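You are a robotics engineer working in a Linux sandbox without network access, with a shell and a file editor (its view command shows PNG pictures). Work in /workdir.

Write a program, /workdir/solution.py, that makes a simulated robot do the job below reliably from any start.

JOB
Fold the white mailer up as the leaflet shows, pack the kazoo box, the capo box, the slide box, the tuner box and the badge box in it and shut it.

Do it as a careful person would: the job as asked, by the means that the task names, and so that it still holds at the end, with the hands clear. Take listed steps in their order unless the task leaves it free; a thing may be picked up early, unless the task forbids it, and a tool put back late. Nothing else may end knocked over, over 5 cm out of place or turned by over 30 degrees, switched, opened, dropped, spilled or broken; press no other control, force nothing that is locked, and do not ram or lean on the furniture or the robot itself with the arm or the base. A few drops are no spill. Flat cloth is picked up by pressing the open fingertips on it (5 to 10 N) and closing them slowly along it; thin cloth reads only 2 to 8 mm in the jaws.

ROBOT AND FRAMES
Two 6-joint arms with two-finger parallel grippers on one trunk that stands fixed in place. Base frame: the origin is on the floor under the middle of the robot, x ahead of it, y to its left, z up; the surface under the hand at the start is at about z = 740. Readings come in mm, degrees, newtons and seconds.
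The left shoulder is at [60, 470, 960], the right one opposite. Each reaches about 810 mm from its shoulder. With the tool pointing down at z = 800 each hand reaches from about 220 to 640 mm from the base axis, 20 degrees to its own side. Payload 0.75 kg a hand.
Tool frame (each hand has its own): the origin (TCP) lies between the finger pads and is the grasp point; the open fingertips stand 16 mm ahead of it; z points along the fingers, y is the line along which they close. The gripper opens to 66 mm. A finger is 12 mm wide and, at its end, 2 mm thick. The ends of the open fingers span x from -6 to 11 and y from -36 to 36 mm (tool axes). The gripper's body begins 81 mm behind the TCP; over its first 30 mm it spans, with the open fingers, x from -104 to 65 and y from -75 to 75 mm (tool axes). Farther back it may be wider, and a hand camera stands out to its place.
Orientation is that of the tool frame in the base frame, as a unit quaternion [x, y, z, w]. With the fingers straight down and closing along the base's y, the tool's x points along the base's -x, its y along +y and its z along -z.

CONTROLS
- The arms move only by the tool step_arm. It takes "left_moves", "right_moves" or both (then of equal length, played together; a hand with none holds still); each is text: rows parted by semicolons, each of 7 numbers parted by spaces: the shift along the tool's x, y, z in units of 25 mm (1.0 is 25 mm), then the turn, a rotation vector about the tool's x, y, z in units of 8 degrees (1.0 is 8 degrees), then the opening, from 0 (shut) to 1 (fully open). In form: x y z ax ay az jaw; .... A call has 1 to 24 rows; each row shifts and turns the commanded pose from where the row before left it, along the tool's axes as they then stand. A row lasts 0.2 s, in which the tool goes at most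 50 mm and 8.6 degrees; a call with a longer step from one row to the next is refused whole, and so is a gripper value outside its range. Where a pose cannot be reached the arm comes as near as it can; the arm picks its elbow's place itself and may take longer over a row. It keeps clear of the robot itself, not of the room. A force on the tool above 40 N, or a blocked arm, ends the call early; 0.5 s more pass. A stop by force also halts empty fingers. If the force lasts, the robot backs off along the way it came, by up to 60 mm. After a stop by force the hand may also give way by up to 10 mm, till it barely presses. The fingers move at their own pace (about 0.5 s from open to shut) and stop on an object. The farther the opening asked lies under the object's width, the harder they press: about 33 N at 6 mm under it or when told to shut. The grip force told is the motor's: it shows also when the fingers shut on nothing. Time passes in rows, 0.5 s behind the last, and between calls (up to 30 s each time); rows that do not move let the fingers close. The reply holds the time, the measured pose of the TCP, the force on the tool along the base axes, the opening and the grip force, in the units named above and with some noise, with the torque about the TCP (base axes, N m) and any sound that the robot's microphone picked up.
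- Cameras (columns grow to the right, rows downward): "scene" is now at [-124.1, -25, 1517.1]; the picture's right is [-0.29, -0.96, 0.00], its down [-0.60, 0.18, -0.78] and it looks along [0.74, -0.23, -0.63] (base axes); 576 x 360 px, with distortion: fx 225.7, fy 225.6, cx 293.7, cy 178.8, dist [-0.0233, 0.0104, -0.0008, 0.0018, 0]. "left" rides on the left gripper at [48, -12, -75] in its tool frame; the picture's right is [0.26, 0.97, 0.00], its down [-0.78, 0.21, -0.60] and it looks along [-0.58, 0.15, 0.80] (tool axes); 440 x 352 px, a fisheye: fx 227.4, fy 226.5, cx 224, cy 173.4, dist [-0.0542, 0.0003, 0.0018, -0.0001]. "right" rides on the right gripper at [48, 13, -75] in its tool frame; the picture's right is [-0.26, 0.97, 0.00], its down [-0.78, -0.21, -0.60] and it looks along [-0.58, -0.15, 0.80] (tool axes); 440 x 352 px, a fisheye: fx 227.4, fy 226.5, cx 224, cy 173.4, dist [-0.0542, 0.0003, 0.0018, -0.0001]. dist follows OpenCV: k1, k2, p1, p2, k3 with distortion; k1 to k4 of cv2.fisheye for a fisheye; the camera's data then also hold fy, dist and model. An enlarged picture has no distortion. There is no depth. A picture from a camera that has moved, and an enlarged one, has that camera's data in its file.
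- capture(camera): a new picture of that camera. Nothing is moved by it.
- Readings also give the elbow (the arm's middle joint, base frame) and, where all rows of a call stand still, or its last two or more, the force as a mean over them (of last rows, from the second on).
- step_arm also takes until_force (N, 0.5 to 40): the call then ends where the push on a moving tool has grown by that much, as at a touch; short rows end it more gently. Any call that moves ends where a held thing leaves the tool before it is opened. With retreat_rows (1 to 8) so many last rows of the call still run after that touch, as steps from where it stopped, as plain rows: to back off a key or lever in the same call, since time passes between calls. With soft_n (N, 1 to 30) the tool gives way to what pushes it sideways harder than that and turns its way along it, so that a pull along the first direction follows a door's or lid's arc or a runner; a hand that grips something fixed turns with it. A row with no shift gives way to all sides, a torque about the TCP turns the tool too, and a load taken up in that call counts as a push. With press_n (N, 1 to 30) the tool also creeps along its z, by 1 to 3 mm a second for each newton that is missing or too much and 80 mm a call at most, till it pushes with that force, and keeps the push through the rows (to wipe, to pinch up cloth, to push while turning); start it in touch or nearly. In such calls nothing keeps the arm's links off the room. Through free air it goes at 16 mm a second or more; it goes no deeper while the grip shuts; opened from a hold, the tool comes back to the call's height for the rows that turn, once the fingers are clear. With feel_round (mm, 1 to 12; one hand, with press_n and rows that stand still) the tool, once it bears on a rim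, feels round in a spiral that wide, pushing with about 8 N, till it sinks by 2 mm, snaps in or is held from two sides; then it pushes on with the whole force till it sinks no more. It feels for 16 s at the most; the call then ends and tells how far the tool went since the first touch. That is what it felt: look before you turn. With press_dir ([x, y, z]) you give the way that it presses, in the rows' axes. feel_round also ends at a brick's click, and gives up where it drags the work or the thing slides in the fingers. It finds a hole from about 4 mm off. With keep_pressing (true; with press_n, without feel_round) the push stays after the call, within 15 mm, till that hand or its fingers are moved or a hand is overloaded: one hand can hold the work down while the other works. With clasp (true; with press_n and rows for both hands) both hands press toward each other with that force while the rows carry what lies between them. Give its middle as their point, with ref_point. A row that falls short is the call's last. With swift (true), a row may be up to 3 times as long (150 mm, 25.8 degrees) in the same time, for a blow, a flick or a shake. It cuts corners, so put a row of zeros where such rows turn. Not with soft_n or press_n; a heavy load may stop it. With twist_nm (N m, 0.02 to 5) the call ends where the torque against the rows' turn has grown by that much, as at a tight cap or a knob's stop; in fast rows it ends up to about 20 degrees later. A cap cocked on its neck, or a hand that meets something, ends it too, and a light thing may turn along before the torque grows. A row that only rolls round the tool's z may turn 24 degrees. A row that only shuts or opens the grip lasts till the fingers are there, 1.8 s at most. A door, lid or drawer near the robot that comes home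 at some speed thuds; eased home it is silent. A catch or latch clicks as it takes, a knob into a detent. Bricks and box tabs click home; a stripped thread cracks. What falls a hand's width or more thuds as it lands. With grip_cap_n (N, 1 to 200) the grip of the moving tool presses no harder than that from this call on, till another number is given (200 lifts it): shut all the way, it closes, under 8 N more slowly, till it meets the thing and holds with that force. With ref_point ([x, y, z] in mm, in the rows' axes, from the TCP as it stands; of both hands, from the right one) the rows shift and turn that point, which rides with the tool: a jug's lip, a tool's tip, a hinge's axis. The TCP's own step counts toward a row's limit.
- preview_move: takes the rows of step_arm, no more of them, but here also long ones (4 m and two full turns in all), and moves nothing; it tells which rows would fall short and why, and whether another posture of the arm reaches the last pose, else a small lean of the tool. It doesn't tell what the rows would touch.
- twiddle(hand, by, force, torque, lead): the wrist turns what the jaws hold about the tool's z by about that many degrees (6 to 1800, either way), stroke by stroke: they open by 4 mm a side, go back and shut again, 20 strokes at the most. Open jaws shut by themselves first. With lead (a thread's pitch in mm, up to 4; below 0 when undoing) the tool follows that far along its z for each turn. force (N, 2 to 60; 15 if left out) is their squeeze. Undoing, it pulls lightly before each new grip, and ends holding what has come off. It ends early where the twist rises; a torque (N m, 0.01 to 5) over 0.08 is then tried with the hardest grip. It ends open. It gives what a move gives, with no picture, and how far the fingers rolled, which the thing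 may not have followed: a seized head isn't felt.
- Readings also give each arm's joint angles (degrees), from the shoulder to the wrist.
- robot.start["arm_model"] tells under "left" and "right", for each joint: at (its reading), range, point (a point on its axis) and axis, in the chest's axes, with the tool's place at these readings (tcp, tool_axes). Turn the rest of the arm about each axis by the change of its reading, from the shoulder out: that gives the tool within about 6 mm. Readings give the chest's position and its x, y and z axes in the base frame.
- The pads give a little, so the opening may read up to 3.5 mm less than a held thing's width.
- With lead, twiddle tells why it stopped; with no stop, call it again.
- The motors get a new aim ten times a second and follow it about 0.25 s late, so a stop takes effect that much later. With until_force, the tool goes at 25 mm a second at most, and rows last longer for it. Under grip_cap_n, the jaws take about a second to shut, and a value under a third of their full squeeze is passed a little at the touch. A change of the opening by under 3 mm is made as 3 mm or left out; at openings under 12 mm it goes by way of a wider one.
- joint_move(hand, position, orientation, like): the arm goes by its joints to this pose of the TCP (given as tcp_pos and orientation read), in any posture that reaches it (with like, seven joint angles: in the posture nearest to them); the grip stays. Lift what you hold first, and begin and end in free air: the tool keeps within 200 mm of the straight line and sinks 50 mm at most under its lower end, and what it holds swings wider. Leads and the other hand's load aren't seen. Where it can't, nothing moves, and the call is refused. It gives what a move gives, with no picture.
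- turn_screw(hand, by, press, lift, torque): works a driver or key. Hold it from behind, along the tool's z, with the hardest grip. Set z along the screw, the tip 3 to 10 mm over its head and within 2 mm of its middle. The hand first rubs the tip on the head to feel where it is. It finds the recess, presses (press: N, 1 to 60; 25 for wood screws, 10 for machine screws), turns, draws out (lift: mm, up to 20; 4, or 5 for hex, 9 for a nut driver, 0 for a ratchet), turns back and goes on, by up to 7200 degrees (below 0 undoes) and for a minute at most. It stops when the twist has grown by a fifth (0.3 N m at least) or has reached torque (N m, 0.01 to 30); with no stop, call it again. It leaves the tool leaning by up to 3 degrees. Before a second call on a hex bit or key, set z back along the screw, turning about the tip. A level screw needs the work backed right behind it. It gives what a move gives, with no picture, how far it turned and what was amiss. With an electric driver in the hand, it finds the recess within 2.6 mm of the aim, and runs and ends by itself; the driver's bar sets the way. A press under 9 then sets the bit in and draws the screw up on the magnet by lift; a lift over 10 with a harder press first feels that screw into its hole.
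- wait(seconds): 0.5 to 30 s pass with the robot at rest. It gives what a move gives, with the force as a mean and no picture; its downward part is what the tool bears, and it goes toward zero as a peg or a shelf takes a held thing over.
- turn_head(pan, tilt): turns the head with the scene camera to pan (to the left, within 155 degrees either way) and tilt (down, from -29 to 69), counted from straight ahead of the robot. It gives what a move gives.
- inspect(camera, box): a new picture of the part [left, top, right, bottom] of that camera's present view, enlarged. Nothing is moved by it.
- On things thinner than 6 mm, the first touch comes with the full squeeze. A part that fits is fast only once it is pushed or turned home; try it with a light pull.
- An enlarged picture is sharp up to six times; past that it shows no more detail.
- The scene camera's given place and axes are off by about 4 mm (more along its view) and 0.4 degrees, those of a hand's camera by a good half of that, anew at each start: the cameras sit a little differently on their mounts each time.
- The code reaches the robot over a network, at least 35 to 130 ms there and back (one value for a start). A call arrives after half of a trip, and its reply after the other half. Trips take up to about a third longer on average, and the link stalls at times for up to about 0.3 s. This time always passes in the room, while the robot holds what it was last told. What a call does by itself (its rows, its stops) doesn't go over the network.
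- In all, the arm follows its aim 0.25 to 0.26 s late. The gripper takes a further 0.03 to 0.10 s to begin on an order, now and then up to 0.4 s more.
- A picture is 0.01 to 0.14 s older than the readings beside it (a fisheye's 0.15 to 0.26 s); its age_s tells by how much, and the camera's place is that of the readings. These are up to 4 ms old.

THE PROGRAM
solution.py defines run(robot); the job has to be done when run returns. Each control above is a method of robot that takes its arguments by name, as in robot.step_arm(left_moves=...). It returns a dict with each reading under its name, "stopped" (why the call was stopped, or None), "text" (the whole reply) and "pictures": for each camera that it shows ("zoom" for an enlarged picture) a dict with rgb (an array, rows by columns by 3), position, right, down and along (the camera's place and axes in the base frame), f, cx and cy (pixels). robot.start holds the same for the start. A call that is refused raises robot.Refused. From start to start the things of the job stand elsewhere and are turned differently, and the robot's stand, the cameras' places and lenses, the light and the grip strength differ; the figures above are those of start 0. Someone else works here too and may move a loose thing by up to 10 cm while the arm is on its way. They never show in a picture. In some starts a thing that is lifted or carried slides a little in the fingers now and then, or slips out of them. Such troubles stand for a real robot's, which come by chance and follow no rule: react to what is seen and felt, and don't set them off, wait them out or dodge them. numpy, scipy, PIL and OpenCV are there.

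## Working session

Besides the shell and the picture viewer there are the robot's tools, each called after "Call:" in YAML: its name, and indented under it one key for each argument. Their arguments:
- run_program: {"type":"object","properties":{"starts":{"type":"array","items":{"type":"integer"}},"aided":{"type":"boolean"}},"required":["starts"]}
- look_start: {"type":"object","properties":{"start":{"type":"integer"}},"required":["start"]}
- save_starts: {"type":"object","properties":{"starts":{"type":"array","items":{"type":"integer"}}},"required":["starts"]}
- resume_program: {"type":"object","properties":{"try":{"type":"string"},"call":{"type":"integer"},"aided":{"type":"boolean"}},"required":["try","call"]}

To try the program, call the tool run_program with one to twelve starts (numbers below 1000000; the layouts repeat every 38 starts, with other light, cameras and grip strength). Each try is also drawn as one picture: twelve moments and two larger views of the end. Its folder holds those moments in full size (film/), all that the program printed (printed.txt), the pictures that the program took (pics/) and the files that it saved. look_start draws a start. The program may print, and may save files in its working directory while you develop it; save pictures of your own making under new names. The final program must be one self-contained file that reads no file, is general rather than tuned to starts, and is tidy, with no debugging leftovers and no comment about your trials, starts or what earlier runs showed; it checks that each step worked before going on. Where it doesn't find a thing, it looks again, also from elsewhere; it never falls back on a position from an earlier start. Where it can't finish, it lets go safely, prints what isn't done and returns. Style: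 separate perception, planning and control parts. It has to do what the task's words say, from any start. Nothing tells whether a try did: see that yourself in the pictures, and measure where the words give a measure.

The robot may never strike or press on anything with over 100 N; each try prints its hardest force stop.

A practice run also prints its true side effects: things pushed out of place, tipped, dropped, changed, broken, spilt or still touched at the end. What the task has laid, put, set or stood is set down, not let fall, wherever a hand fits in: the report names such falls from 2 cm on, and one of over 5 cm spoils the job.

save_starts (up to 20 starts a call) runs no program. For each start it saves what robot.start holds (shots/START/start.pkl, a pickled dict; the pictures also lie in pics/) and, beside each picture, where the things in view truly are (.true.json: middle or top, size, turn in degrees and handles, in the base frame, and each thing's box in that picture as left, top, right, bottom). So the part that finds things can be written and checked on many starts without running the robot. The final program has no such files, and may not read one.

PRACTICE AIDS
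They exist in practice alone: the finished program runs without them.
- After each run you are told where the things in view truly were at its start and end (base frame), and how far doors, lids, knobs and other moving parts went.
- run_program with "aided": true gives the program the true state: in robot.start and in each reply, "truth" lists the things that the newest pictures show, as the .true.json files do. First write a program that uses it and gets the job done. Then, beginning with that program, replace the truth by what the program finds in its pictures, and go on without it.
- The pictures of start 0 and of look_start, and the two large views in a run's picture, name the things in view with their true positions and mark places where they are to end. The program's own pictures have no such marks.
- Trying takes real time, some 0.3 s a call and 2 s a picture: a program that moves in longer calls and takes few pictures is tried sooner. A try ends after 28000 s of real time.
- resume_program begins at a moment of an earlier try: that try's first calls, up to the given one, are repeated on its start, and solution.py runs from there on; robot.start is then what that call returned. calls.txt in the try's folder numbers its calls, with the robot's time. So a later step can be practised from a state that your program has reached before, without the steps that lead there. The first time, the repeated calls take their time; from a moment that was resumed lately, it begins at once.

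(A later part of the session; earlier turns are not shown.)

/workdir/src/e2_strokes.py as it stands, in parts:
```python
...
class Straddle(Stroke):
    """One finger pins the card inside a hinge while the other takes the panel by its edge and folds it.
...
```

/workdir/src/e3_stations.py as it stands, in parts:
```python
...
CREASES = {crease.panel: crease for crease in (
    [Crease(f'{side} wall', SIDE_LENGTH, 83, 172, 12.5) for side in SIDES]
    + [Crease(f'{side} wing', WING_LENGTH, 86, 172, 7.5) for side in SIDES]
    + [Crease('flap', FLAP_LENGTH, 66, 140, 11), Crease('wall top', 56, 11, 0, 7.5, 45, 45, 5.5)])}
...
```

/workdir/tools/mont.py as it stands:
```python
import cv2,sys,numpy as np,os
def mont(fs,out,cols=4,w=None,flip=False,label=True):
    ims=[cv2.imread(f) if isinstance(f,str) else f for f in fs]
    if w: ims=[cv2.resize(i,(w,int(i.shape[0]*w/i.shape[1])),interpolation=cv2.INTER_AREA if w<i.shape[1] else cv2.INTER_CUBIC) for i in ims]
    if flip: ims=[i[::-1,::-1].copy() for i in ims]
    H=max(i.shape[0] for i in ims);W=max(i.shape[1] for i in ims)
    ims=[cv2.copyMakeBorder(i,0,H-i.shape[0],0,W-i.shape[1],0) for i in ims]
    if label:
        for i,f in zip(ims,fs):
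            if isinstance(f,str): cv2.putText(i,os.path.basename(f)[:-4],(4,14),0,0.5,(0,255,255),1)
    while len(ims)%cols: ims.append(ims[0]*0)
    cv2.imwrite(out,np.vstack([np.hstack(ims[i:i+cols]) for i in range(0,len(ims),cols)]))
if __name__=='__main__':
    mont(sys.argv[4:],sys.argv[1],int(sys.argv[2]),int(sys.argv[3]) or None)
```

```bash
cd /workdir; for s in 11 21 0; do echo == $s; cut -c1-130 runs/097_start$s/notes.txt | awk '/^fold wall top/{f=1} f' | grep -v "touch\|level"; done
```

```text
== 11
fold wall top @440 t=744
  look 442 (417,-321,189.4)  
  look 464 (418,-325,190.1) wt=3 
SETBACK the wall top stands at 3 degrees only
let_go @465 t=775
  look 467 (418,-325,190.1)  
fold wall top @468 t=782
  look 470 (418,-325,190.1)  
  look 492 (421,-328,191.1) wt=13 
move_mailer [ 425. -285.  190.] @493 t=815
  look 495 (421,-328,191.2)  
  look 504 (427,-287,190.1)  
roll_front_wall @505 t=833
    L 515 0 13 -1 t0 [-127.    7.] [-10.   3.]
    L 517 0 13 -1 t0 [-125.    7.] [12. -5.]
    L 519 0 13 -1 t0 [-128.    6.] [10. -5.]
    L 522 63 50 7 t0 [-13.  76.] [12. -2.]
  look 523 (415,-206,188.0) FW=63 wt=50 iw=7 nw=81 nfe=84 ffe=82 
    L 527 87 43 6 t0 [17. 76.] [-17.   2.]
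    L 529 91 48 12 t0 [25. 71.] [-21.  11.]
    L 531 90 64 12 t0 [27. 65.] [-5. 12.]
    L 533 90 67 12 t0 [28. 64.] [-1. 11.]
    L 535 90 71 15 t0 [28. 62.] [ 4. 13.]
    L 537 89 74 26 t0 [28. 59.] [ 5. 17.]
    L 539 87 79 63 t0 [27. 42.] [ 6. 17.]
    L 541 87 79 62 t0 [27. 42.] [12. 11.]
  look 544 (411,-197,190.0) FW=87 wt=82 iw=60 nw=91 nfe=90 fw=90 ffe=89 unclear 
tuck_in @545 t=882
    554 88 89 53 t0  in 38,22 out -11,41 l22 d52 g0 F5,4
    557 89 76 95 t0  in 15,24 out -0,24 l0 d14 g20 F8,14
    559 89 75 95 t0  in 15,24 out -0,24 l0 d14 g19 F9,12
    561 88 77 78 t0  in 29,13 out -2,13 l0 d30 g1 F-9,-0
    563 88 77 78 t0  in 30,13 out -1,13 l0 d30 g1 F8,4
    565 88 77 78 t0  in 30,13 out -2,13 l0 d30 g0 F6,4
    567 88 78 78 t0  in 30,12 out -1,12 l0 d30 g1 F2,3
    569 90 71 109 t0  in 10,11 out 0,11 l0 d8 g28 F-1,8
heard 570 click, click
    571 90 80 101 t3  in 9,15 out -9,21 l20 d18 g11 F-5,-1
    573 90 79 100 t0  in 29,14 out -2,14 l0 d30 g0 F7,2
    575 90 79 100 t0  in 57,12 out -10,12 l0 d66 g0 F-9,-5
    577 90 79 100 t0  in 57,12 out -10,12 l0 d66 g0 F-8,-4
  look 581 (415,-194,189.6) FW=90 wt=79 iw=100 nw=89 
let_go @582 t=926
end 583 cpu 55
== 21
fold wall top @402 t=712
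  look 404 (422,-313,183.3)  
  look 427 (424,-317,184.0) wt=13 
fold wall top @428 t=746
  look 441 (423,-321,184.5) wt=19 
roll_front_wall @442 t=772
  look 446 (423,-321,184.7)  
    L 455 0 19 -0 t0 [-121.   10.] [-10.   4.]
    L 457 0 19 -0 t0 [-122.    6.] [1. 3.]
    L 459 0 19 -0 t0 [-123.    4.] [11. -6.]
    L 462 70 41 5 t0 [-15.  71.] [13. -3.]
  look 463 (418,-240,182.7) FW=70 wt=41 iw=5 nw=81 nfe=85 ffe=84 
    L 467 90 37 4 t0 [13. 74.] [-20.   2.]
    L 469 91 48 10 t0 [18. 68.] [-25.  12.]
    L 471 91 65 9 t0 [20. 64.] [-18.  16.]
    L 473 90 66 9 t0 [20. 64.] [-17.  15.]
    L 475 90 68 11 t0 [20. 63.] [-5. 20.]
    L 477 90 70 12 t0 [20. 62.] [-6. 24.]
    L 479 90 72 14 t0 [20. 62.] [ 3. 28.]
    L 481 90 74 16 t0 [20. 61.] [ 7. 23.]
  look 484 (419,-239,183.0) FW=89 wt=78 iw=16 nw=92 nfe=90 fw=87 ffe=100 unclear ERR [ 1.4 -0.5 -0.2] {'nfe': -11, 'ffe': -24}
tuck_in @485 t=826
    492 88 97 21 t0  in 61,31 out 15,51 l22 d49 g0 F11,15
    495 88 95 38 t0  in 62,10 out 52,10 l0 d9 g0 F10,4
    497 88 92 36 t0  in 57,10 out 56,10 l-0 d0 g26 F8,4
    499 52 57 21 t0  in 94,14 out 63,14 l0 d30 g0 F-9,-3
    501 52 57 21 t0  in 92,10 out 61,10 l0 d30 g0 F8,3
    503 52 57 21 t0  in 91,9 out 60,9 l-0 d30 g0 F-8,-5
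    505 52 57 21 t0  in 91,10 out 60,10 l0 d30 g0 F-8,-5
    507 52 57 21 t0  in 76,11 out 75,11 l0 d0 g26 F-5,-5
    509 52 57 21 t0  in 63,14 out 62,14 l20 d0 g26 F-7,-5
    511 52 57 21 t0  in 93,13 out 62,14 l0 d30 g0 F9,2
    513 52 57 21 t0  in 90,10 out 59,10 l0 d30 g0 F9,2
    515 52 57 21 t0  in 91,9 out 60,9 l-0 d30 g0 F-9,-4
    517 52 57 21 t0  in 91,11 out 60,10 l-0 d30 g0 F2,-4
    519 52 57 21 t0  in 74,12 out 73,12 l-0 d0 g26 F1,-5
    521 52 57 21 t0  in 63,16 out 62,16 l20 d0 g25 F-7,-5
    523 52 57 21 t0  in 93,15 out 62,16 l0 d30 g0 F8,2
    525 52 57 21 t0  in 90,12 out 59,12 l0 d30 g0 F9,2
    527 52 57 21 t0  in 90,11 out 59,11 l0 d30 g0 F-6,-5
    529 52 57 21 t0  in 91,11 out 60,10 l-0 d30 g0 F-8,-4
    531 52 57 21 t0  in 76,11 out 75,11 l-0 d0 g26 F-5,-5
    533 52 57 21 t0  in 63,15 out 62,15 l20 d0 g26 F-8,-4
    535 52 57 21 t0  in 93,15 out 62,15 l0 d30 g0 F9,2
    537 52 57 21 t0  in 120,13 out 53,13 l-0 d66 g0 F-10,-5
    539 52 57 21 t0  in 120,14 out 53,14 l-0 d66 g0 F-8,-4
  look 547 (423,-172,180.7) FW=52 wt=57 iw=21 nw=83 nfe=82 fw=85 ffe=83 x5 ERR [ 0.9 -0.1 -0.1] {'ffe': 10}
SETBACK the front wall stands at 51 degrees only
let_go @548 t=891
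  look 550 (423,-172,180.7)  
roll_front_wall @551 t=905
  look 554 (423,-172,180.7)  
    L 563 52 57 21 t0 [-42.  66.] [-8.  2.]
    L 565 52 57 21 t0 [-41.  67.] [ 8. -4.]
    L 567 52 57 21 t0 [-43.  63.] [ 9. -3.]
    L 569 92 63 22 t0 [25. 63.] [-17.  10.]
  look 570 (422,-173,180.4) FW=92 wt=63 nfe=120 ffe=104 unclear ERR [ 0.9 -0.6 -0.1] {'wt': 4, 'nfe': -34, 'ffe': -11}
    L 574 90 76 26 t0 [25. 59.] [-13.   8.]
    L 576 81 82 34 t0 [23. 55.] [12.  7.]
    L 578 81 82 34 t0 [23. 55.] [11.  6.]
    L 580 81 81 34 t0 [23. 55.] [12.  4.]
  look 583 (422,-174,180.2) FW=81 wt=81 iw=34 nw=90 nfe=89 fw=90 ffe=89 unclear 
tuck_in @584 t=944
    593 83 70 56 t1  in 42,36 out -6,57 l23 d52 g4 F12,15
    596 82 80 37 t2  in 6,55 out -8,56 l3 d13 g15 F14,27
STOP call 597 stopped in row 1 (right hand): the force on the tool passed its limit at 40 N (the readings are from after the
    598 81 84 26 t0  in 2,57 out -9,58 l3 d10 g0 F-11,5
SETBACK stopped in row 1 (right hand): the force on the tool passed its limit at 40 N (the reading
let_go @599 t=968
  look 605 (426,-203,180.2) FW=52 wt=57 iw=29 nw=83 nfe=82 fw=85 ffe=83 
roll_front_wall @612 t=983
  look 615 (426,-203,180.3)  
    L 624 52 57 29 t0 [-45.  52.] [-10.   2.]
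    L 626 52 57 29 t0 [-44.  52.] [ 5. -4.]
    L 628 52 57 29 t0 [-45.  58.] [11. -5.]
    L 630 92 61 24 t0 [24. 63.] [-18.  11.]
  look 631 (428,-206,179.7) FW=92 wt=61 iw=24 nfe=122 ffe=110 unclear ERR [ 1.4 -1.  -0.3] {'nfe': -45, 'ffe': -11}
    L 635 91 66 27 t0 [24. 61.] [-12.  13.]
    L 637 90 67 28 t0 [23. 61.] [14. 11.]
    L 639 90 67 28 t0 [23. 61.] [13. 10.]
    L 641 87 72 30 t0 [21. 60.] [ 7. 12.]
    L 643 79 74 44 t0 [22. 55.] [14. 15.]
    L 645 79 74 44 t0 [22. 55.] [-3.  9.]
  look 648 (428,-207,179.2) FW=79 wt=74 iw=44 nw=92 nfe=89 fw=90 ffe=89 unclear ERR [ 1.5 -0.3 -0. ] {'nfe': 11}
tuck_in @649 t=1029
    658 76 71 46 t0  in 62,34 out 15,53 l22 d49 g0 F9,13
    661 76 74 41 t8  in 40,54 out 13,55 l3 d25 g33 F14,29
    663 89 96 47 t0  in 41,14 out 40,14 l-0 d0 g26 F5,4
    665 88 94 47 t0  in 74,11 out 43,10 l-0 d30 g0 F-9,-4
    667 88 94 47 t0  in 74,11 out 43,11 l-0 d30 g0 F13,2
    669 88 94 47 t0  in 74,11 out 43,11 l-0 d30 g0 F-3,-4
    671 88 94 47 t0  in 74,11 out 43,11 l-0 d30 g0 F-9,-3
    673 86 84 41 t0  in 58,12 out 57,12 l0 d0 g25 F-4,-2
    675 84 80 43 t0  in 51,14 out 50,14 l20 d0 g26 F-5,-4
    677 79 74 41 t0  in 91,17 out 60,17 l0 d30 g0 F10,4
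    679 79 71 46 t0  in 91,14 out 61,14 l0 d29 g0 F12,6
    681 79 71 48 t0  in 91,13 out 61,13 l0 d29 g0 F12,5
    683 79 71 48 t0  in 91,12 out 61,12 l0 d29 g0 F10,6
    685 54 57 28 t0  in 66,8 out 65,8 l0 d0 g24 F4,2
    687 54 57 28 t0  in 55,12 out 54,12 l20 d0 g24 F-6,-5
    689 54 57 28 t0  in 86,10 out 55,10 l0 d30 g0 F10,2
    691 54 57 28 t0  in 83,8 out 52,8 l0 d30 g0 F9,2
    693 54 57 28 t0  in 83,9 out 52,10 l0 d30 g0 F2,-5
    695 54 57 28 t0  in 85,9 out 54,9 l-0 d30 g0 F-10,-6
    697 54 57 28 t0  in 71,9 out 70,9 l-0 d0 g26 F-8,-4
    699 54 57 28 t0  in 57,13 out 56,14 l20 d0 g26 F-7,-5
    701 54 57 28 t0  in 85,13 out 54,13 l0 d30 g0 F9,2
    703 52 56 28 t0  in 110,11 out 44,11 l-0 d66 g0 F-9,-4
    705 52 56 28 t0  in 110,12 out 44,12 l0 d66 g0 F-9,-5
  look 712 (452,-152,185.9) FW=52 wt=56 iw=28 nw=83 nfe=82 fw=85 ffe=83 unclear x5 ERR [ 1.5 -0.1 -0.2] {'ffe': 15}
  look 715 (452,-152,186.0)  
SETBACK the front wall stands at 51 degrees only
let_go @723 t=1113
  look 724 (452,-152,186.0)  
move_mailer [ 410. -270.  184.] @725 t=1113
  look 728 (452,-152,185.9)  ERR [ 1.5  0.  -0.2] {'ffe': 15}
  look 738 (409,-268,184.6)  ERR [ 1.4 -1.  -0.1] {'ffe': 15}
roll_front_wall @739 t=1141
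    L 749 52 56 28 t0 [-43.  52.] [-13.   2.]
    L 751 52 56 28 t0 [-43.  51.] [16. -4.]
    L 753 52 56 28 t0 [-44.  58.] [15. -4.]
    L 756 84 65 29 t0 [18. 63.] [10.  4.]
  look 757 (404,-189,182.6) FW=84 wt=65 nfe=116 ffe=97 unclear ERR [ 1.7 -0.2 -0.2] {'nfe': -38}
    L 761 89 69 33 t0 [24. 60.] [-9.  9.]
    L 763 80 74 45 t0 [23. 55.] [13.  8.]
    L 765 80 74 45 t0 [22. 54.] [13.  7.]
    L 767 80 74 45 t0 [21. 55.] [5. 5.]
  look 770 (404,-185,182.7) FW=80 wt=75 iw=44 nw=90 nfe=89 fw=90 ffe=89 unclear ERR [ 1.6 -0.  -0.1] {'wt': -5}
tuck_in @771 t=1182
    780 82 65 61 t0  in 42,36 out -6,57 l23 d52 g4 F10,16
    783 82 72 50 t6  in 5,55 out -11,56 l4 d15 g20 F10,29
    785 82 73 50 t5  in 3,56 out -10,56 l3 d12 g33 F5,33
    787 90 91 50 t0  in 30,30 out -1,31 l2 d30 g2 F-11,4
    789 90 96 55 t0  in 29,17 out -2,18 l1 d30 g2 F8,6
    791 90 97 56 t0  in 30,14 out -2,15 l1 d30 g3 F3,6
    793 90 97 58 t0  in 29,11 out -2,11 l0 d30 g2 F8,6
    795 89 76 94 t0  in 16,11 out -2,11 l-0 d17 g24 F1,6
    797 90 72 99 t0  in 16,8 out -10,17 l19 d27 g9 F-7,-1
    799 88 80 79 t0  in 26,10 out -3,10 l-0 d28 g1 F9,4
    801 88 79 80 t0  in 28,6 out -2,6 l-1 d29 g1 F9,4
    803 88 79 80 t0  in 27,6 out -2,6 l-1 d29 g1 F1,-4
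    805 88 79 80 t0  in 27,7 out -2,6 l-0 d29 g2 F0,-5
    807 90 71 109 t1  in 7,10 out -2,10 l0 d9 g11 F-8,-5
    809 90 78 102 t3  in 8,13 out -10,20 l20 d18 g8 F-6,-2
    811 90 78 101 t0  in 28,11 out -3,12 l0 d30 g0 F9,2
    813 90 78 101 t0  in 27,9 out -4,9 l-0 d30 g0 F9,2
    815 90 78 101 t0  in 26,11 out -5,11 l-0 d30 g0 F-1,-5
    817 90 79 101 t0  in 7,12 out -2,12 l-0 d8 g33 F-1,0
heard 818 click, click
    819 90 80 100 t2  in 7,13 out -11,20 l20 d18 g8 F-7,-0
    821 90 80 99 t0  in 28,12 out -3,12 l0 d30 g1 F10,2
    823 90 80 99 t0  in 55,10 out -11,10 l-0 d66 g0 F-11,-4
    825 90 80 99 t0  in 55,11 out -11,10 l-0 d66 g0 F-10,-4
  look 829 (411,-183,182.4) FW=90 wt=80 iw=99 nw=89 
let_go @830 t=1252
end 831 cpu 112
== 0
fold wall top @412 t=751
  look 414 (422,-376,171.1)  
  look 437 (423,-379,171.3) wt=12 
fold wall top @438 t=785
  look 451 (421,-383,171.4) wt=18 
move_mailer [ 455. -270.  190.] @452 t=811
  look 454 (421,-383,171.4)  
  look 465 (452,-269,189.9) nw=85 
roll_front_wall @466 t=832
    L 477 -0 18 -0 t0 [-128.    5.] [-8.  3.]
    L 480 61 48 7 t0 [-19.  74.] [ 9. -2.]
  look 481 (442,-191,187.3) FW=61 wt=48 iw=7 nw=80 nfe=82 ffe=82 ERR [ 2.1  0.2 -0.3] {'wt': 5}
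    L 485 85 43 5 t0 [10. 76.] [-14.   2.]
    L 487 91 50 7 t0 [17. 68.] [-14.   9.]
    L 489 90 64 7 t0 [19. 65.] [-9. 14.]
    L 491 90 65 7 t0 [19. 65.] [-10.  14.]
    L 493 90 67 9 t0 [19. 64.] [-3. 19.]
    L 495 90 70 10 t0 [19. 63.] [-0. 22.]
    L 497 90 73 12 t0 [19. 62.] [-7. 26.]
    L 499 89 74 12 t0 [18. 62.] [-7. 21.]
  look 502 (441,-189,187.8) FW=89 wt=78 iw=12 nw=92 nfe=90 fw=87 ffe=102 unclear ERR [ 1.4  0.8 -0. ] {'ffe': -10}
tuck_in @503 t=881
    512 88 97 20 t0  in 74,26 out 28,45 l22 d50 g1 F8,8
    515 88 96 34 t0  in 67,10 out 56,9 l-1 d10 g0 F4,4
    517 87 92 30 t0  in 64,9 out 63,9 l-0 d0 g26 F-0,3
    519 52 57 18 t0  in 96,14 out 65,14 l-0 d30 g0 F-12,-3
    521 52 57 18 t0  in 93,10 out 62,10 l-0 d30 g0 F9,3
    523 52 57 18 t0  in 92,12 out 61,12 l0 d30 g0 F3,-4
    525 52 57 18 t0  in 91,12 out 60,12 l0 d30 g0 F-10,-4
    527 52 57 18 t0  in 76,13 out 75,13 l0 d0 g26 F-9,-4
    529 52 57 18 t0  in 64,16 out 63,16 l20 d0 g26 F-8,-4
    531 52 57 18 t0  in 94,14 out 63,14 l0 d30 g0 F10,2
    533 52 57 18 t0  in 92,10 out 61,10 l-0 d30 g0 F11,2
    535 52 57 18 t0  in 92,10 out 61,10 l-0 d30 g0 F-10,-4
    537 52 57 18 t0  in 77,11 out 76,11 l0 d0 g26 F-6,-4
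    539 52 57 18 t0  in 65,15 out 64,16 l20 d0 g26 F-8,-4
    541 52 57 18 t0  in 94,14 out 63,14 l0 d30 g0 F11,2
    543 52 57 18 t0  in 93,11 out 62,11 l-0 d30 g0 F11,2
    545 52 57 18 t0  in 93,11 out 62,10 l-0 d30 g0 F-11,-4
    547 52 57 18 t0  in 77,12 out 76,12 l0 d0 g26 F-5,-4
    549 52 57 18 t0  in 64,15 out 63,15 l20 d0 g25 F-9,-4
    551 52 57 18 t0  in 93,14 out 62,14 l0 d30 g0 F11,2
    553 52 57 18 t0  in 121,15 out 54,15 l0 d66 g0 F-10,-3
    555 52 57 18 t0  in 121,15 out 54,15 l0 d66 g0 F-9,-3
  look 562 (432,-117,182.7) FW=52 wt=57 iw=18 nw=84 nfe=83 fw=83 ffe=82 x5 ERR [ 1.1  0.8 -0. ] {'wt': 4}
SETBACK the front wall stands at 50 degrees only
let_go @563 t=945
  look 565 (432,-117,182.8)  
move_mailer [ 455. -180.  190.] @566 t=959
  look 569 (432,-117,182.7)  
  look 581 (452,-180,189.9) FW=50 
roll_front_wall @582 t=983
    L 592 49 56 18 t0 [-48.  62.] [-10.   2.]
    L 594 49 56 18 t0 [-47.  62.] [-9.  2.]
    L 596 92 65 18 t0 [22. 63.] [-12.  10.]
  look 597 (450,-182,189.7) FW=92 wt=65 nfe=119 ffe=112 unclear ERR [ 1.   0.5 -0.1] {'ffe': -25}
    L 601 91 75 20 t0 [23. 60.] [-15.  10.]
    L 603 90 76 20 t0 [22. 60.] [11.  8.]
    L 605 90 76 20 t0 [22. 60.] [11.  8.]
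    L 607 82 87 25 t0 [19. 57.] [ 3. 10.]
    L 609 82 86 28 t0 [19. 57.] [ 7. 12.]
    L 611 82 85 30 t0 [18. 57.] [-1. 15.]
    L 613 82 85 30 t0 [18. 57.] [-4. 11.]
  look 616 (451,-183,189.5) FW=82 wt=85 iw=30 nw=92 nfe=89 fw=91 ffe=89 unclear ERR [1.4 0.5 0. ] {'nfe': 20}
tuck_in @617 t=1022
    626 84 79 44 t1  in 44,35 out -3,55 l23 d51 g2 F8,14
    629 83 86 27 t4  in 6,54 out -7,55 l3 d12 g9 F11,29
    631 82 91 16 t0  in -0,56 out -1,56 l3 d0 g25 F9,27
    633 90 92 30 t0  in 26,43 out -5,44 l2 d30 g0 F-2,6
    635 90 98 52 t0  in 29,19 out -3,20 l1 d31 g3 F10,8
    637 90 98 53 t0  in 31,17 out -1,17 l0 d31 g4 F-3,6
    639 90 98 56 t0  in 30,11 out -1,11 l0 d31 g3 F-4,6
    641 89 79 89 t0  in 18,11 out -1,11 l-0 d18 g24 F-1,8
    643 90 71 101 t1  in 16,10 out -9,19 l20 d25 g8 F-6,0
    645 88 78 80 t0  in 27,10 out -2,10 l0 d28 g1 F9,2
    647 88 80 80 t0  in 28,6 out -2,6 l-0 d28 g1 F9,4
    649 88 80 80 t1  in 28,8 out -1,8 l-0 d28 g1 F2,-4
    651 88 80 80 t1  in 28,9 out -1,9 l-0 d28 g2 F-8,-4
    653 90 72 108 t0  in 10,10 out 0,10 l-0 d8 g27 F-3,0
heard 654 click, click
    655 90 80 101 t4  in 9,15 out -8,21 l20 d17 g10 F-7,-1
    657 90 79 100 t0  in 30,11 out -2,11 l-0 d30 g0 F10,2
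    659 90 79 100 t0  in 49,12 out -18,11 l-0 d66 g0 F-7,-3
    661 90 79 100 t0  in 49,12 out -18,12 l-0 d66 g0 F-9,-3
  look 665 (457,-186,188.3) FW=90 wt=79 iw=100 nw=89 fw=89 
let_go @666 t=1077
end 667 cpu 83
```

```bash
cd /workdir/tools; cat S.py; cat dd.sh; cat ed.py; export OMP_NUM_THREADS=1; cat > /tmp/p.py <<'E'
from S import *
for name,a in (('near wall',75),('near wall',55),('near wing',70)):
    s=Straddle(CREASES[name],a); print(name,a,s.pin,len(s.path)); print([(round(a+3*i),round(float(l)),round(float(d))) for i,(l,d) in enumerate(s.path)])
E
PYTHONPATH=$PYTHONPATH:. python3 /tmp/p.py; cat ../src/c_mailer.py | sed -n 1,90p
```

```text
"""from S import *: everything in src, plus helpers"""
import sys,glob,os,pickle,json,time
for _f in sorted(glob.glob('/workdir/src/*.py')): exec(compile(open(_f).read(),_f,'exec'),globals())
from mont import mont
np.set_printoptions(suppress=True,linewidth=200,precision=1)
def start(s):
    d=pickle.load(open(f'/workdir/shots/{s}/start.pkl','rb')); T={}
    for c in ('left','right','scene'):
        for t in json.load(open(f'/workdir/shots/{s}/pics/000_{c}.true.json'))['things']: T[t['name']]=t
    return d,T
def pic(f):
    p=json.load(open(f[:-3]+'json')); p['rgb']=cv2.imread(f)[...,::-1].copy(); return p
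def dots(im,uv,c=(0,0,255),k=1):
    for u in np.reshape(uv,(-1,2)):
        if np.isfinite(u).all() and abs(u).max()<1e4: cv2.circle(im,(int(round(((u[0]+.5)*k-.5)*8)),int(round(((u[1]+.5)*k-.5)*8))),5,c,-1,cv2.LINE_AA,3)
def show_survey(shot,place,sv,label):
    im=(255*(top_view(shot)/255)**.7).astype('u1')[...,::-1].copy()
    for m,c in ((sv.table,(255,255,0)),(sv.clutter,(0,0,255)),(sv.board,(255,0,0)),(map_mask(apply(lying(place),np.c_[BLANK_OUTLINE,np.zeros(len(BLANK_OUTLINE))])),(255,0,255))):
        im[m&~ndimage.binary_erosion(m)]=c
    f=apply(lying(sv.leaflet),LEAFLET_FACE); o=shot.pose[:3,3]; f=o+(f-o)*((740-o[2])/(f[:,2:]-o[2]))
    cv2.polylines(im,[map_cells(f)[:,::-1].astype('i4')],True,(0,255,255))
    im=im[230:20:-1,335:15:-1].copy(); cv2.putText(im,str(label),(5,20),0,.6,(255,255,0),2); return im
sys.modules['<run_path>']=sys.modules[__name__]
def picmap(D):
    calls=[int(l.split()[0]) for l in open(D+'calls.txt') if l.split()[-1] in('capture','inspect')]; fs=sorted(glob.glob(D+'pics/*.png'),key=lambda f:int(os.path.basename(f).split('_')[0]))
    fs=[f for f in fs if not os.path.basename(f).startswith('000')]; return dict(zip(calls[::-1],fs[::-1]))
def layout(s):
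    o=pickle.load(open('/workdir/tools/sv.pkl','rb'))[s]; return o['place'].copy(),Survey(o['table'],o['clutter'],o['board'],o['leaflet']),o
CUBE_CORNERS = grid(*[(-0.5, 0.5)] * 3)
#!/bin/bash
# dd.sh starts...: dry runs on two cores, one short line each
cd /workdir/tools; A=(); B=(); i=0; for s in "$@"; do if ((i++%2)); then B+=($s); else A+=($s); fi; done
(timeout 560 python3 dry2.py ${A[@]} > /tmp/o1 2>&1 & if ((${#B[@]})); then timeout 560 python3 dry2.py ${B[@]} > /tmp/o2 2>&1; else : > /tmp/o2; fi; wait)
cat /tmp/o1 /tmp/o2 | sed 's/The mailer is folded, packed and shut./ok/' | uniq | awk '{printf "%s ",$0} /rows/{print ""}' | sed 's/  */ /g' | cut -c1-330 | sort -n
def sub(p,*pairs):
    p='/workdir/src/'+p.removesuffix('.py')+'.py'; s=open(p).read()
    for a,b in zip(pairs[::2],pairs[1::2]):
        assert s.count(a)==1,(p,a,s.count(a)); s=s.replace(a,b)
    open(p,'w').write(s)
def between(p,a,b,new):
    """replaces from the start of a up to (not including) b; b=None: to the end"""
    p='/workdir/src/'+p.removesuffix('.py')+'.py'; s=open(p).read(); assert s.count(a)==1,(p,a,s.count(a)); i=s.index(a); j=len(s) if b is None else s.index(b,i+1)
    open(p,'w').write(s[:i]+new+s[j:])
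near wall 75 49.01487520170456 33
[(75, 0, 60), (78, 2, 59), (81, 5, 59), (84, 7, 58), (87, 10, 57), (90, 12, 57), (93, 14, 56), (96, 17, 55), (99, 19, 54), (102, 22, 52), (105, 24, 51), (108, 26, 50), (111, 29, 48), (114, 31, 47), (117, 34, 45), (120, 36, 44), (123, 38, 42), (126, 39, 40), (129, 40, 37), (132, 40, 34), (135, 40, 35), (138, 39, 34), (141, 39, 32), (144, 38, 30), (147, 38, 29), (150, 36, 27), (153, 35, 25), (156, 33, 24), (159, 31, 22), (162, 28, 21), (165, 25, 20), (168, 26, 16), (171, 44, 10)]
near wall 55 32.773224312406796 36
[(55, 0, 60), (58, 0, 58), (61, 1, 56), (64, 3, 56), (67, 6, 55), (70, 8, 55), (73, 10, 54), (76, 13, 53), (79, 15, 53), (82, 18, 52), (85, 20, 51), (88, 22, 50), (91, 25, 49), (94, 27, 48), (97, 30, 47), (100, 32, 45), (103, 34, 44), (106, 37, 43), (109, 39, 42), (112, 41, 40), (115, 42, 38), (118, 43, 36), (121, 44, 33), (124, 44, 31), (127, 45, 28), (130, 45, 26), (133, 46, 23), (136, 46, 21), (139, 46, 18), (142, 46, 21), (145, 46, 19), (148, 45, 18), (151, 44, 17), (154, 43, 16), (157, 42, 14), (160, 46, 12)]
near wing 70 47.50737274815914 35
[(70, 0, 61), (73, 2, 60), (76, 5, 60), (79, 7, 59), (82, 10, 59), (85, 12, 58), (88, 14, 57), (91, 17, 56), (94, 19, 55), (97, 22, 54), (100, 24, 53), (103, 26, 52), (106, 29, 51), (109, 31, 49), (112, 32, 47), (115, 33, 45), (118, 33, 43), (121, 33, 41), (124, 33, 38), (127, 33, 36), (130, 33, 37), (133, 33, 36), (136, 33, 34), (139, 32, 33), (142, 32, 32), (145, 31, 30), (148, 30, 29), (151, 28, 28), (154, 27, 26), (157, 25, 25), (160, 23, 24), (163, 20, 23), (166, 17, 22), (169, 14, 22), (172, 10, 21)]
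# ======================================================================================================
# Models: the mailer and the things to pack
# ======================================================================================================
# The mailer's frame lies under the middle of its base; y runs from the front wall to the lid, and the
# "near" side wall is at +x. Panels are described where they lie in the flat blank.

CARD = 3.0
SIDE_X, EAR_Y, WING_X = 106.5, 88.2, 102.3
FRONT_Y, TOP_Y, INNER_Y, BACK_Y, LID_Y, FLAP_Y = -91.7, -144.7, -151.5, 91.6, 144.6, 317.6
SIDE_LENGTH, WING_LENGTH, FLAP_LENGTH, ROLL_LENGTH = 52.3, 44.1, 46.0, 58.0
SIDES = {'near': 1, 'far': -1}
TABS = 2


@dataclass
class Panel:
    parent: str
    hinge: tuple            # a point on the hinge
    outward: tuple          # from the parent into this panel
    outline: list


def mirrored(half):
    return half + [(-x, y) for x, y in half[::-1]]


def make_panels():
    panels = {
        'base': Panel('', (0, 0), (0, 0), mirrored([(SIDE_X, FRONT_Y), (SIDE_X, BACK_Y)])),
        'front wall': Panel('base', (0, FRONT_Y), (0, -1), mirrored([(SIDE_X, FRONT_Y), (SIDE_X, TOP_Y)])),
        'wall top': Panel('front wall', (0, TOP_Y), (0, -1), mirrored([(102.8, TOP_Y), (102.8, INNER_Y)])),
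        'inner wall': Panel('wall top', (0, INNER_Y), (0, -1), mirrored(
            [(102.6, INNER_Y), (99.7, -202.5), (76.2, -202.5), (73.3, -205.5), (43, -205.5), (40.3, -202.5)])),
        'back wall': Panel('base', (0, BACK_Y), (0, 1), mirrored([(106, BACK_Y), (106, LID_Y)])),
        'lid': Panel('back wall', (0, LID_Y), (0, 1), mirrored([(WING_X, LID_Y), (WING_X, FLAP_Y)])),
        'flap': Panel('lid', (0, FLAP_Y), (0, 1), mirrored([(96.6, FLAP_Y), (85, FLAP_Y + FLAP_LENGTH)]))}
    wall = [(SIDE_X, -EAR_Y), (SIDE_X + SIDE_LENGTH, -EAR_Y), (SIDE_X + SIDE_LENGTH, EAR_Y), (SIDE_X, EAR_Y)]
    ear = [(109.7, EAR_Y), (156.8, EAR_Y), (156.8, 128), (146.5, 147.8), (109.7, 147.8)]
    wing = [(WING_X, 151.5), (110, 153.5), (118, 159), (128, 169), (138, 184), (146.4, 201), (146.4, 294.5), (WING_X, 312.5)]
    for side, s in SIDES.items():
        panels[f'{side} wall'] = Panel('base', (s * SIDE_X, 0), (s, 0), [(s * x, y) for x, y in wall])
        panels[f'{side} wing'] = Panel('lid', (s * WING_X, 245), (s, 0), [(s * x, y) for x, y in wing])
        for end, e in (('front', -1), ('back', 1)):
            panels[f'{side} {end} ear'] = Panel(f'{side} wall', (s * 133, e * EAR_Y), (0, e),
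                                                [(s * x, e * y) for x, y in ear])
    return panels


PANELS = make_panels()
BLANK_OUTLINE = mirrored([
    (40.3, -202.5), (43, -205.5), (73.3, -205.5), (76.2, -202.5), (99.7, -202.5), (102.8, -146), (107, -146),
    (109.7, -147.8), (146.5, -147.8), (156.8, -128), (156.8, -88.7), (158.8, -88.7), (158.8, 88.7), (156.8, 88.7),
    (156.8, 128), (146.5, 147.8), (109.7, 147.8), (106, 145.5), (102.5, 145.5), (102.5, 151.5), (110, 153.5),
    (118, 159), (128, 169), (138, 184), (146, 201), (146, 294.5), (102.5, 312), (102.5, 318.5), (96.3, 319.5),
    (85, 363.5)])


def rim_samples(outline, step, shortest=12):
    """Points along the longer edges of a polygon in the plane z = 0, and the outward normals there."""
    corners = np.array(outline, float)
    sense = np.sign(cv2.contourArea(corners.astype(np.float32), oriented=True))
    points, normals = [], []
    for a, b in zip(corners, np.roll(corners, -1, 0)):
        length, along = norm(b - a), unit(b - a)
        if length >= shortest:
            for s in span(3, length - 3, step):
                points.append([*(a + along * s), 0])
                normals.append([sense * along[1], -sense * along[0], 0])
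    return np.array(points).reshape(-1, 3), np.array(normals).reshape(-1, 3)


def folded(name, angles):
    """Takes a panel's flat coordinates to the mailer's frame, with the hinges at the given angles."""
    panel = PANELS[name]
    if not panel.parent:
        return np.eye(4)
    (ox, oy), pivot, angle = panel.outward, np.array([*panel.hinge, CARD / 2]), angles.get(name, 0.0)
    R = spin(0, oy * angle) if oy else spin(1, -ox * angle)
    return folded(panel.parent, angles) @ frame(R, pivot - R @ pivot)


def lineage(name):
    """A panel and the panels that carry it."""
    return [name] + lineage(PANELS[name].parent) if name else []


def hinge_frame(name):
    """A frame under a hinge of the flat blank: x points inward, y along the hinge and z up."""
    inward = -np.array([*PANELS[name].outward, 0.0])
    return frame(np.stack([inward, np.cross(Z, inward), Z], 1), [*PANELS[name].hinge, 0])
```

```bash
cd /workdir; sed -n 200,216p runs/097_start6/calls.txt | cut -c1-260; grep -v "touch\|level\|hand" runs/097_start11/notes.txt | head -70 | cut -c1-120
```

```text
200 307.4 s step_arm
201 309.8 s step_arm
202 309.9 s inspect
203 310.0 s inspect
204 310.7 s capture
205 311.8 s step_arm
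206 313.0 s step_arm
207 313.8 s step_arm
208 314.6 s step_arm
209 318.0 s step_arm
210 319.1 s step_arm
211 319.9 s step_arm
212 320.8 s step_arm
213 326.7 s step_arm
214 330.2 s step_arm
215 335.6 s step_arm
216 338.0 s step_arm
  look 58 (450,-201,173.1)  
calibrated right True [-1.  -0.4  0.4  4.4  0.2  2.7] @59 13 views 0.34 px [194.  191.  181.1]
  look 109 (450,-201,173.1)  
calibrated left True [-0.7 -0.4 -0.3  1.4 -0.1  1.8] @110 14 views 0.29 px [237.  241.6 232.7]
move_mailer [ 395.  -210.   173.1] @110 t=194
  look 113 (450,-201,173.2)  
  look 121 (406,-209,172.8)  
fold far wall @122 t=213
  look 124 (406,-209,172.7)  
  look 147 (394,-209,172.4) fw=13 
fold far wall @149 t=246
  look 163 (380,-210,172.0) fw=28 ERR [-0.9  0.3  0.1] {'fw': 5}
fold far wall @165 t=271
  look 178 (366,-210,172.0) fw=43 
fold far wall @180 t=297
  look 194 (357,-209,172.1) fw=74 fbe=-1 
move_mailer [ 425. -300.  190.] @196 t=328
  look 208 (426,-300,189.9)  
fold far wall @209 t=348
  look 224 (414,-304,191.0) fw=83 ffe=-3 fbe=-4 
fold far wall @226 t=377
  look 238 (407,-307,191.5) fw=85 
move_mailer [ 470. -360.  196.] @240 t=402
  look 249 (471,-360,196.2)  
fold near wall @250 t=416
  look 253 (471,-360,196.5)  
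let_go @273 t=442
  look 277 (471,-360,196.3)  
fold near wall @278 t=450
  look 280 (471,-360,196.4)  
  look 302 (472,-359,196.7) nw=15 
fold near wall @303 t=482
  look 314 (481,-356,196.9) nw=30 
fold near wall @315 t=506
  look 328 (485,-356,196.9) nw=54 ERR [-0.6 -0.9 -0.2] {'wt': -4}
fold near wall @329 t=534
  look 344 (494,-354,196.9) nw=77 nfe=-1 ERR [-0.7 -1.  -0.3] {'wt': -4}
move_mailer [ 425. -300.  190.] @345 t=564
  look 354 (425,-297,190.4)  ERR [-0.2 -1.4 -0.4] {'wt': -4}
fold near wall @355 t=578
  look 367 (431,-296,189.6) nw=83 nfe=-5 nbe=-6 ERR [-0.1 -1.  -0.1] {'wt': -4}
fold_ear far back ear @368 t=603
  look 371 (431,-296,189.5)  
  look 383 (439,-283,183.2) fbe=74 
fold_ear near front ear @384 t=639
  look 386 (439,-283,183.4)  ERR [ 0.  -0.6 -0.2] {'wt': -4}
  look 396 (434,-291,178.3) nfe=75 
fold_ear near back ear @397 t=667
  look 399 (434,-291,178.4)  
  look 410 (427,-281,183.5) nbe=76 
move_mailer [ 410. -315.  184.] @411 t=695
  look 413 (427,-281,183.6)  
  look 424 (410,-313,184.9)  
fold_ear far front ear @425 t=714
  look 427 (410,-313,184.7)  
  look 439 (417,-321,189.4) ffe=76 
fold wall top @440 t=744
  look 442 (417,-321,189.4)  
  look 464 (418,-325,190.1) wt=3 
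SETBACK the wall top stands at 3 degrees only
let_go @465 t=775
  look 467 (418,-325,190.1)  
fold wall top @468 t=782
  look 470 (418,-325,190.1)  
  look 492 (421,-328,191.1) wt=13 
move_mailer [ 425. -285.  190.] @493 t=815
  look 495 (421,-328,191.2)  
  look 504 (427,-287,190.1)  
roll_front_wall @505 t=833
    L 515 0 13 -1 t0 [-127.    7.] [-10.   3.]
```

```bash
cd /workdir; cat src/e1_room.py src/b_arms.py; grep -h "move_mailer\|^fold" runs/082_start6/notes.txt | head -24 | cut -c1-60 | paste -sd' '
```

```text
# ======================================================================================================
# Planning: room to move
# ======================================================================================================

LOADED_BOARD, CLOTH_HEIGHT = 35.0, 55.0
PARKED = {hand: pointing(np.array([285, -540 * side, 1045.0]), -Z, Y) for hand, side in SIDE.items()}


class Room:
    """Distances to what must not be touched: the robot's trunk, the leaflet and the things on the table."""

    def __init__(self, survey=None, load=LOADED_BOARD):
        x, y = np.meshgrid(MAP_X, MAP_Y, indexing='ij')
        heights, self.table = np.zeros(x.shape), np.ones(x.shape, bool)
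        if survey:
            self.table = survey.table
            heights[survey.clutter] = CLOTH_HEIGHT
            heights[survey.board] = BOARD_HEIGHT
            heights[ndimage.binary_erosion(survey.board, iterations=3)] = load
            across, back, _ = apply(inverse(lying(survey.leaflet)), np.dstack([x, y, x * 0])).transpose(2, 0, 1)
            (_, foot, _), _, (half, ridge, top), _ = LEAFLET_FACE
            easel = (np.abs(across) < half + 5) & (back > foot - 5) & (back < -foot)
            heights[easel] = np.interp(back, [foot - 10, ridge], [0, top])[easel]
        levels = np.arange(0, 400, CELL)
        taken = (levels < heights[..., None]) | ((x < TRUNK_FRONT)[..., None] & (levels > 25))
        self.distances, self.insets = self.depths(~taken), self.depths(self.table)

    @staticmethod
    def depths(mask):
        return ((ndimage.distance_transform_edt(mask) - ndimage.distance_transform_edt(~mask)) * CELL).astype(np.float32)

    @staticmethod
    def look_up(values, points):
        cells = (np.nan_to_num(points) - [MAP_X[0], MAP_Y[0], TABLE]) / CELL + 0.5
        return values[tuple(np.clip(cells[..., i], 0, n - 1).astype(np.int32) for i, n in enumerate(values.shape))]

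    def clearance(self, points):
        return self.look_up(self.distances, points) - CELL / 2

    def inset(self, points):
        """How far points lie within the table's edge."""
        return self.look_up(self.insets, points) - CELL / 2


def joint_path(arm, poses):
    """Joint readings along a path of poses, without jumps of the wrist."""
    return np.unwrap(arm.joints(poses), period=360, axis=-2)


def joint_leeway(q):
    """How far a posture is from the joints' ends, from a stretched elbow and from a straight wrist."""
    ends = np.minimum(q - JOINT_LOW, JOINT_HIGH - 3 - q).min(-1)
    return np.nan_to_num(np.minimum(ends, np.minimum((q[..., 2] - 27) * 0.7, q[..., 4] - 12)), nan=-50)


def ease(arm, room, paths):
    """The least leeway along paths (..., n, 4, 4), in degrees of the joints and half millimetres of room."""
    spheres = np.vstack([HAND_SPHERES, [[*TIP - 5 * Z, 5], [0, 0, -35, 22]]])
    free = (room.clearance(apply(paths, spheres[:, :3])) - spheres[:, 3]).min(-1) / 2
    q = joint_path(arm, paths)
    flips = (np.abs(np.diff(q[..., 3], axis=-1)) > 100).any(-1)
    return np.minimum(joint_leeway(q), free).min(-1) - 30 * flips


def plan_travel(arm, room, start, goal, opening, obstacles, load=0):
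    """A joint path between two postures that keeps off the table, the room and the obstacle points."""
    tree = cKDTree(obstacles)

    def clearances(path):
        centres, radii = arm.spheres(path, opening)
        radii[0] += load
        fixed = np.minimum(room.clearance(centres), centres[..., 2] - TABLE) - radii
        return np.minimum(fixed[:, :-len(FOREARM_SPHERES)].min(1), (tree.query(centres)[0] - radii).min(1))

    def through(postures):
        return np.vstack([start] + [np.linspace(a, b, int(np.abs(b - a).max() / 2.5) + 2)[1:]
                                    for a, b in zip([start] + postures, postures)])

    def raised(q, height):
        pose = arm.pose(q)
        inward = unit((SHOULDER[arm.hand] + 150 * X - pose[:3, 3]) * [1, 1, 0])
        options = arm.joints(np.array([shift(*(height * Z + pull * inward)) @ pose for pull in (0, 30, 60, 100)]))
        return list(options[joint_leeway(options) > 0][:1])

    routes = [[]] + [raised(start, up) + raised(goal, down) for up, down in
                     ((0, 50), (50, 0), (50, 50), (110, 110), (0, 170), (170, 0), (170, 170), (240, 240))]
    routes += [raised(start, up) + [arm.joints(PARKED[arm.hand])] + raised(goal, up) for up in (0, 80, 170)]
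    best = (-np.inf, None)
    for route in routes:
        path = through(route + [goal])
        free = clearances(path)
        steps = np.arange(len(path))
        wanted = np.minimum(np.minimum(free[0] + 2 * steps, free[-1] + 2 * steps[::-1]) - 4, 22)
        spare = (free - wanted).min()
        if spare >= 0:
            return path[::-2][::-1]
        if spare > best[0]:
            best = spare, path
    if best[0] < -15:
        raise Setback(f'no free way for the {arm.hand} hand')
    return best[1]


def plan_calibration(arm, room, blank, mount, count):
    """Postures, as unlike each other as may be, from which the hand camera sees much of the blank."""
    rng = np.random.default_rng(0)
    n = 6000
    tilt = spin(2, rng.uniform(-180, 180, n))
    R = tilt @ spin(0, rng.uniform(0, 55, n)) @ np.swapaxes(tilt, 1, 2) @ spin(2, rng.uniform(-180, 180, n)) @ spin(1, 180)
    tips = apply(blank, rng.uniform((-200, -450, 55), (200, 300, 150), (n, 3)))
    poses = frame(R, tips - R @ TIP)
    rim = apply(inverse(poses @ mount), apply(blank, BLANK_RIM[::3]))
    seen = (np.abs(rim[..., 0]) < 1.1 * rim[..., 2]) & (rim[..., 1] > -0.8 * rim[..., 2]) & (rim[..., 1] < 0.3 * rim[..., 2])
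    worth = (seen * np.minimum(300 / norm(rim), 1)).mean(1)
    usable = (ease(arm, room, poses[:, None]) > 14) & (apply(poses, HAND_CORNERS)[..., 2].min(1) > TABLE + 50)
    order = np.argsort(-worth * usable)[:max(min(np.sum(usable & (worth > 0.3)), 500), min(usable.sum(), 60))]
    postures = arm.joints(poses[order])
    scaled = postures / (postures.std(0) + 1e-6)
    chosen = [0]
    while len(chosen) < count:
        chosen.append(int(norm(scaled[:, None] - scaled[chosen]).min(1).argmax()))
    tour = [chosen.pop(0)]
    while chosen:
        tour.append(chosen.pop(int(np.abs(postures[chosen] - postures[tour[-1]]).max(1).argmin())))
    return postures[tour]
# ======================================================================================================
# Models: the arms
# ======================================================================================================

SIDE, OTHER = {LEFT: -1, RIGHT: 1}, {LEFT: RIGHT, RIGHT: LEFT}
SHOULDER = {hand: np.array([60.0, -470 * side, 960]) for hand, side in SIDE.items()}
UPPER_ARM, FOREARM, HAND = np.array([60.0, 0, 300]), 300.0, 200.0
JOINT_LOW = np.array([-175, -104, 2, -175, -105, -175.0])
JOINT_HIGH = np.array([175, 70, 178, 175, 126, 175.0])
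FULL_OPENING, FULL_SQUEEZE = 66.0, 200
TIP = np.array([2.5, 0, 16])                      # between the fingertips, tool frame
TRUNK_FRONT = 184.0                               # the hands stay ahead of this

# Corners of the gripper's body, and spheres (x, y, z, radius) that cover it.
HAND_CORNERS = np.vstack([grid((-19, 21), (-75, 75), (-72, -97)), grid([-104], (-22, 22), (-95, -118)),
                          grid([65], (-22, 22), (-72, -88)), grid((-35, 35), (-35, 35), (-130, -200))])
HAND_SPHERES = np.vstack([grid([1], (-54, -27, 0, 27, 54), [-84], [23]), grid([0], [0], (-130, -165, -200), [36]),
                          [[46, 0, -80, 24], [-78, 0, -105, 28], [-45, 0, -100, 22]]])
FOREARM_SPHERES = np.linspace(0.2, 1, 5)          # shares of the way from wrist to elbow

# The soft joints: give under gravity (deg per N m), under a push (N m per deg), and their dead band (deg).
SAG = np.array([0, 0.175, 0.1, 0.5, 0.3, 0])
STIFFNESS = np.array([2.9, 4.4, 5.0, 1.0, 2.3, 0.45])
DEAD_BAND = np.array([0.155, 0.55, 0.45, 0.18, 0.28, 0.19])
DEAD_BAND_PER_LOAD = np.array([0, 0.42, 0, 0, 0, 0])


def links(hand, q):
    """Elbow, wrist and the orientations of the six links."""
    signs = (SIDE[hand], 1, 1, SIDE[hand], 1, SIDE[hand])
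    turns = [spin(axis, sign * q[..., i]) for i, (axis, sign) in enumerate(zip((2, 1, 1, 2, 1, 2), signs))]
    R = list(itertools.accumulate(turns, np.matmul))
    elbow = SHOULDER[hand] + R[1] @ UPPER_ARM
    return elbow, elbow + R[2][..., 2] * FOREARM, R


def tool_pose(hand, q):
    _, wrist, R = links(hand, q)
    return frame(R[5], wrist + R[5][..., 2] * HAND)


def joint_angles(hand, T):
    """Inverse kinematics with the elbow up and the wrist bent forward; NaN where out of reach."""
    w = T[..., :3, 3] - T[..., :3, 2] * HAND - SHOULDER[hand]
    upper, crook = norm(UPPER_ARM), atand(UPPER_ARM[0], UPPER_ARM[2])
    with np.errstate(invalid='ignore'):
        bend = np.degrees(np.arccos((norm(w) ** 2 - upper ** 2 - FOREARM ** 2) / (2 * upper * FOREARM)))
    pan = atand(w[..., 1], w[..., 0])
    lift = atand(norm(w[..., :2]), w[..., 2]) - atand(FOREARM * sind(bend), upper + FOREARM * cosd(bend))
    M = np.swapaxes(spin(2, pan) @ spin(1, lift + bend), -1, -2) @ T[..., :3, :3]
    side = SIDE[hand]
    return np.stack([side * pan, lift - crook, bend + crook, side * atand(M[..., 1, 2], M[..., 0, 2]),
                     atand(norm(M[..., :2, 2]), M[..., 2, 2]), side * atand(M[..., 2, 1], -M[..., 2, 0])], -1)


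def joint_axes(hand, q):
    """A point on each joint's axis, and its direction."""
    elbow, wrist, R = links(hand, q)
    side, shoulder = SIDE[hand], SHOULDER[hand]
    return (np.array([shoulder, shoulder, elbow, wrist, wrist, wrist]),
            np.array([side * Z, R[0][:, 1], R[0][:, 1], side * R[2][:, 2], R[3][:, 1], side * R[5][:, 2]]))


def joint_torques(hand, q, point, force):
    """Torques (N m) about the six axes of a force that acts at a point."""
    origins, axes = joint_axes(hand, q)
    return (np.cross(point - origins, force) * axes).sum(1) / 1000


def compliance(hand, q, part):
    """By how many millimetres a part of the hand gives upward for each newton."""
    torques = joint_torques(hand, q, apply(tool_pose(hand, q), part), Z)
    return 1000 * np.radians(torques @ (torques / STIFFNESS))


def gravity_torques(hand, q):
    elbow, wrist, R = links(hand, q)
    masses = ((2, 0.79, SHOULDER[hand] + R[1] @ [20, 0, 205]), (3, 0.74, elbow + 0.6 * (wrist - elbow)),
              (6, 0.95, wrist + R[5][:, 2] * 90))
    return sum(joint_torques(hand, q, centre, -9.81 * mass * Z) * (np.arange(6) < borne_by)
               for borne_by, mass, centre in masses)


def finger_spheres(opening):
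    return np.array([[2.5, side * (opening / 2 + out), z, radius] for side in (-1, 1)
                     for out, z, radius in ((1, 10, 6), (3, -10, 10), (7, -35, 15), (10, -60, 19))])


def arm_spheres(hand, q, opening):
    """Centres and radii of spheres that cover fingers, gripper and forearm."""
    elbow, wrist, _ = links(hand, q)
    spheres = np.vstack([finger_spheres(opening), HAND_SPHERES])
    forearm = wrist[..., None, :] + (elbow - wrist)[..., None, :] * FOREARM_SPHERES[:, None]
    centres = np.concatenate([apply(tool_pose(hand, q), spheres[:, :3]), forearm], -2)
    return centres, np.r_[spheres[:, 3], [40] * len(FOREARM_SPHERES)]


def pointing(point, along, closing, part=TIP):
    """The tool pose that puts a part of the hand at a point, with given finger and closing directions."""
    along = unit(along)
    closing = unit(closing - along * np.dot(closing, along))
    R = np.stack([np.cross(closing, along), closing, along], 1)
    return frame(R, point - R @ part)


def fingertip(side, opening):
    return TIP + Y * side * (opening / 2 + 0.5)


@dataclass
class Kinematics:
    """One arm's map between joint readings and where its tool really is."""
    hand: str
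    offsets: np.ndarray = field(default_factory=lambda: np.zeros(6))
    displacement: np.ndarray = field(default_factory=lambda: np.zeros(3))

    def pose(self, q):
        return shift(*self.displacement) @ tool_pose(self.hand, q + self.offsets)

    def joints(self, T):
        return joint_angles(self.hand, shift(*-self.displacement) @ T) - self.offsets

    def spheres(self, q, opening):
        centres, radii = arm_spheres(self.hand, q + self.offsets, opening)
        return centres + self.displacement, radii

    def silhouette(self, q, opening):
        """Generous spheres round all that may hide things from the head: the arm and its half of the trunk."""
        centres, radii = self.spheres(q, opening)
        shoulder = SHOULDER[self.hand]
        trunk, upper_arm = np.linspace(shoulder * [1, 0, 1], shoulder, 10), np.linspace(shoulder, links(self.hand, q)[0], 8)
        return np.vstack([centres, trunk, upper_arm]), np.r_[radii + 16, [95] * 10, [75] * 8]


def read_pose(reply, hand):
    return frame(Rotation.from_quat(reply[hand + '_orientation']).as_matrix(), reply[hand + '_tcp_pos'])


def read_joints(reply, hand):
    """The joint readings, sharpened with the finer digits of the pose reading."""
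    q = np.delete(np.array(reply[hand + '_joint angles'], float), 2)
    read, model = read_pose(reply, hand), tool_pose(hand, q)
    origins, axes = joint_axes(hand, q)
    rates = np.vstack([np.radians(np.cross(axes, model[:3, 3] - origins).T) / 0.25, axes.T / 0.06, np.eye(6) / 0.05])
    gaps = np.r_[(read - model)[:3, 3] / 0.25, turn_vector(read @ inverse(model)) / 0.06, np.zeros(6)]
    return q + np.linalg.lstsq(rates, gaps, rcond=None)[0]
fold far wall @106 t=163 fold far wall @130 t=194 fold far wall @155 t=224 fold far wall @169 t=248 fold far wall @185 t=275 move_mailer [ 404. -399.  188.] @201 t=302 fold near wall @214 t=324 move_mailer [ 395. -384.  188.] @243 t=366 fold near wall @256 t=388 move_mailer [ 389.  -379.5  190. ] @275 t=423 fold near wall @289 t=453 fold near wall @305 t=485 fold near wall @321 t=513 move_mailer [ 365. -375.  190.] @338 t=554 fold_ear far front ear @350 t=587 move_mailer [ 365. -375.  190.] @363 t=618 fold_ear far back ear @375 t=635 move_mailer [ 383. -369.  190.] @391 t=669 fold_ear near back ear @403 t=686 move_mailer [ 386. -489.  174.] @419 t=720 fold_ear near front ear @434 t=743 fold wall top @449 t=771 fold wall top @475 t=805 move_mailer [ 380. -285.  190.] @489 t=832
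```

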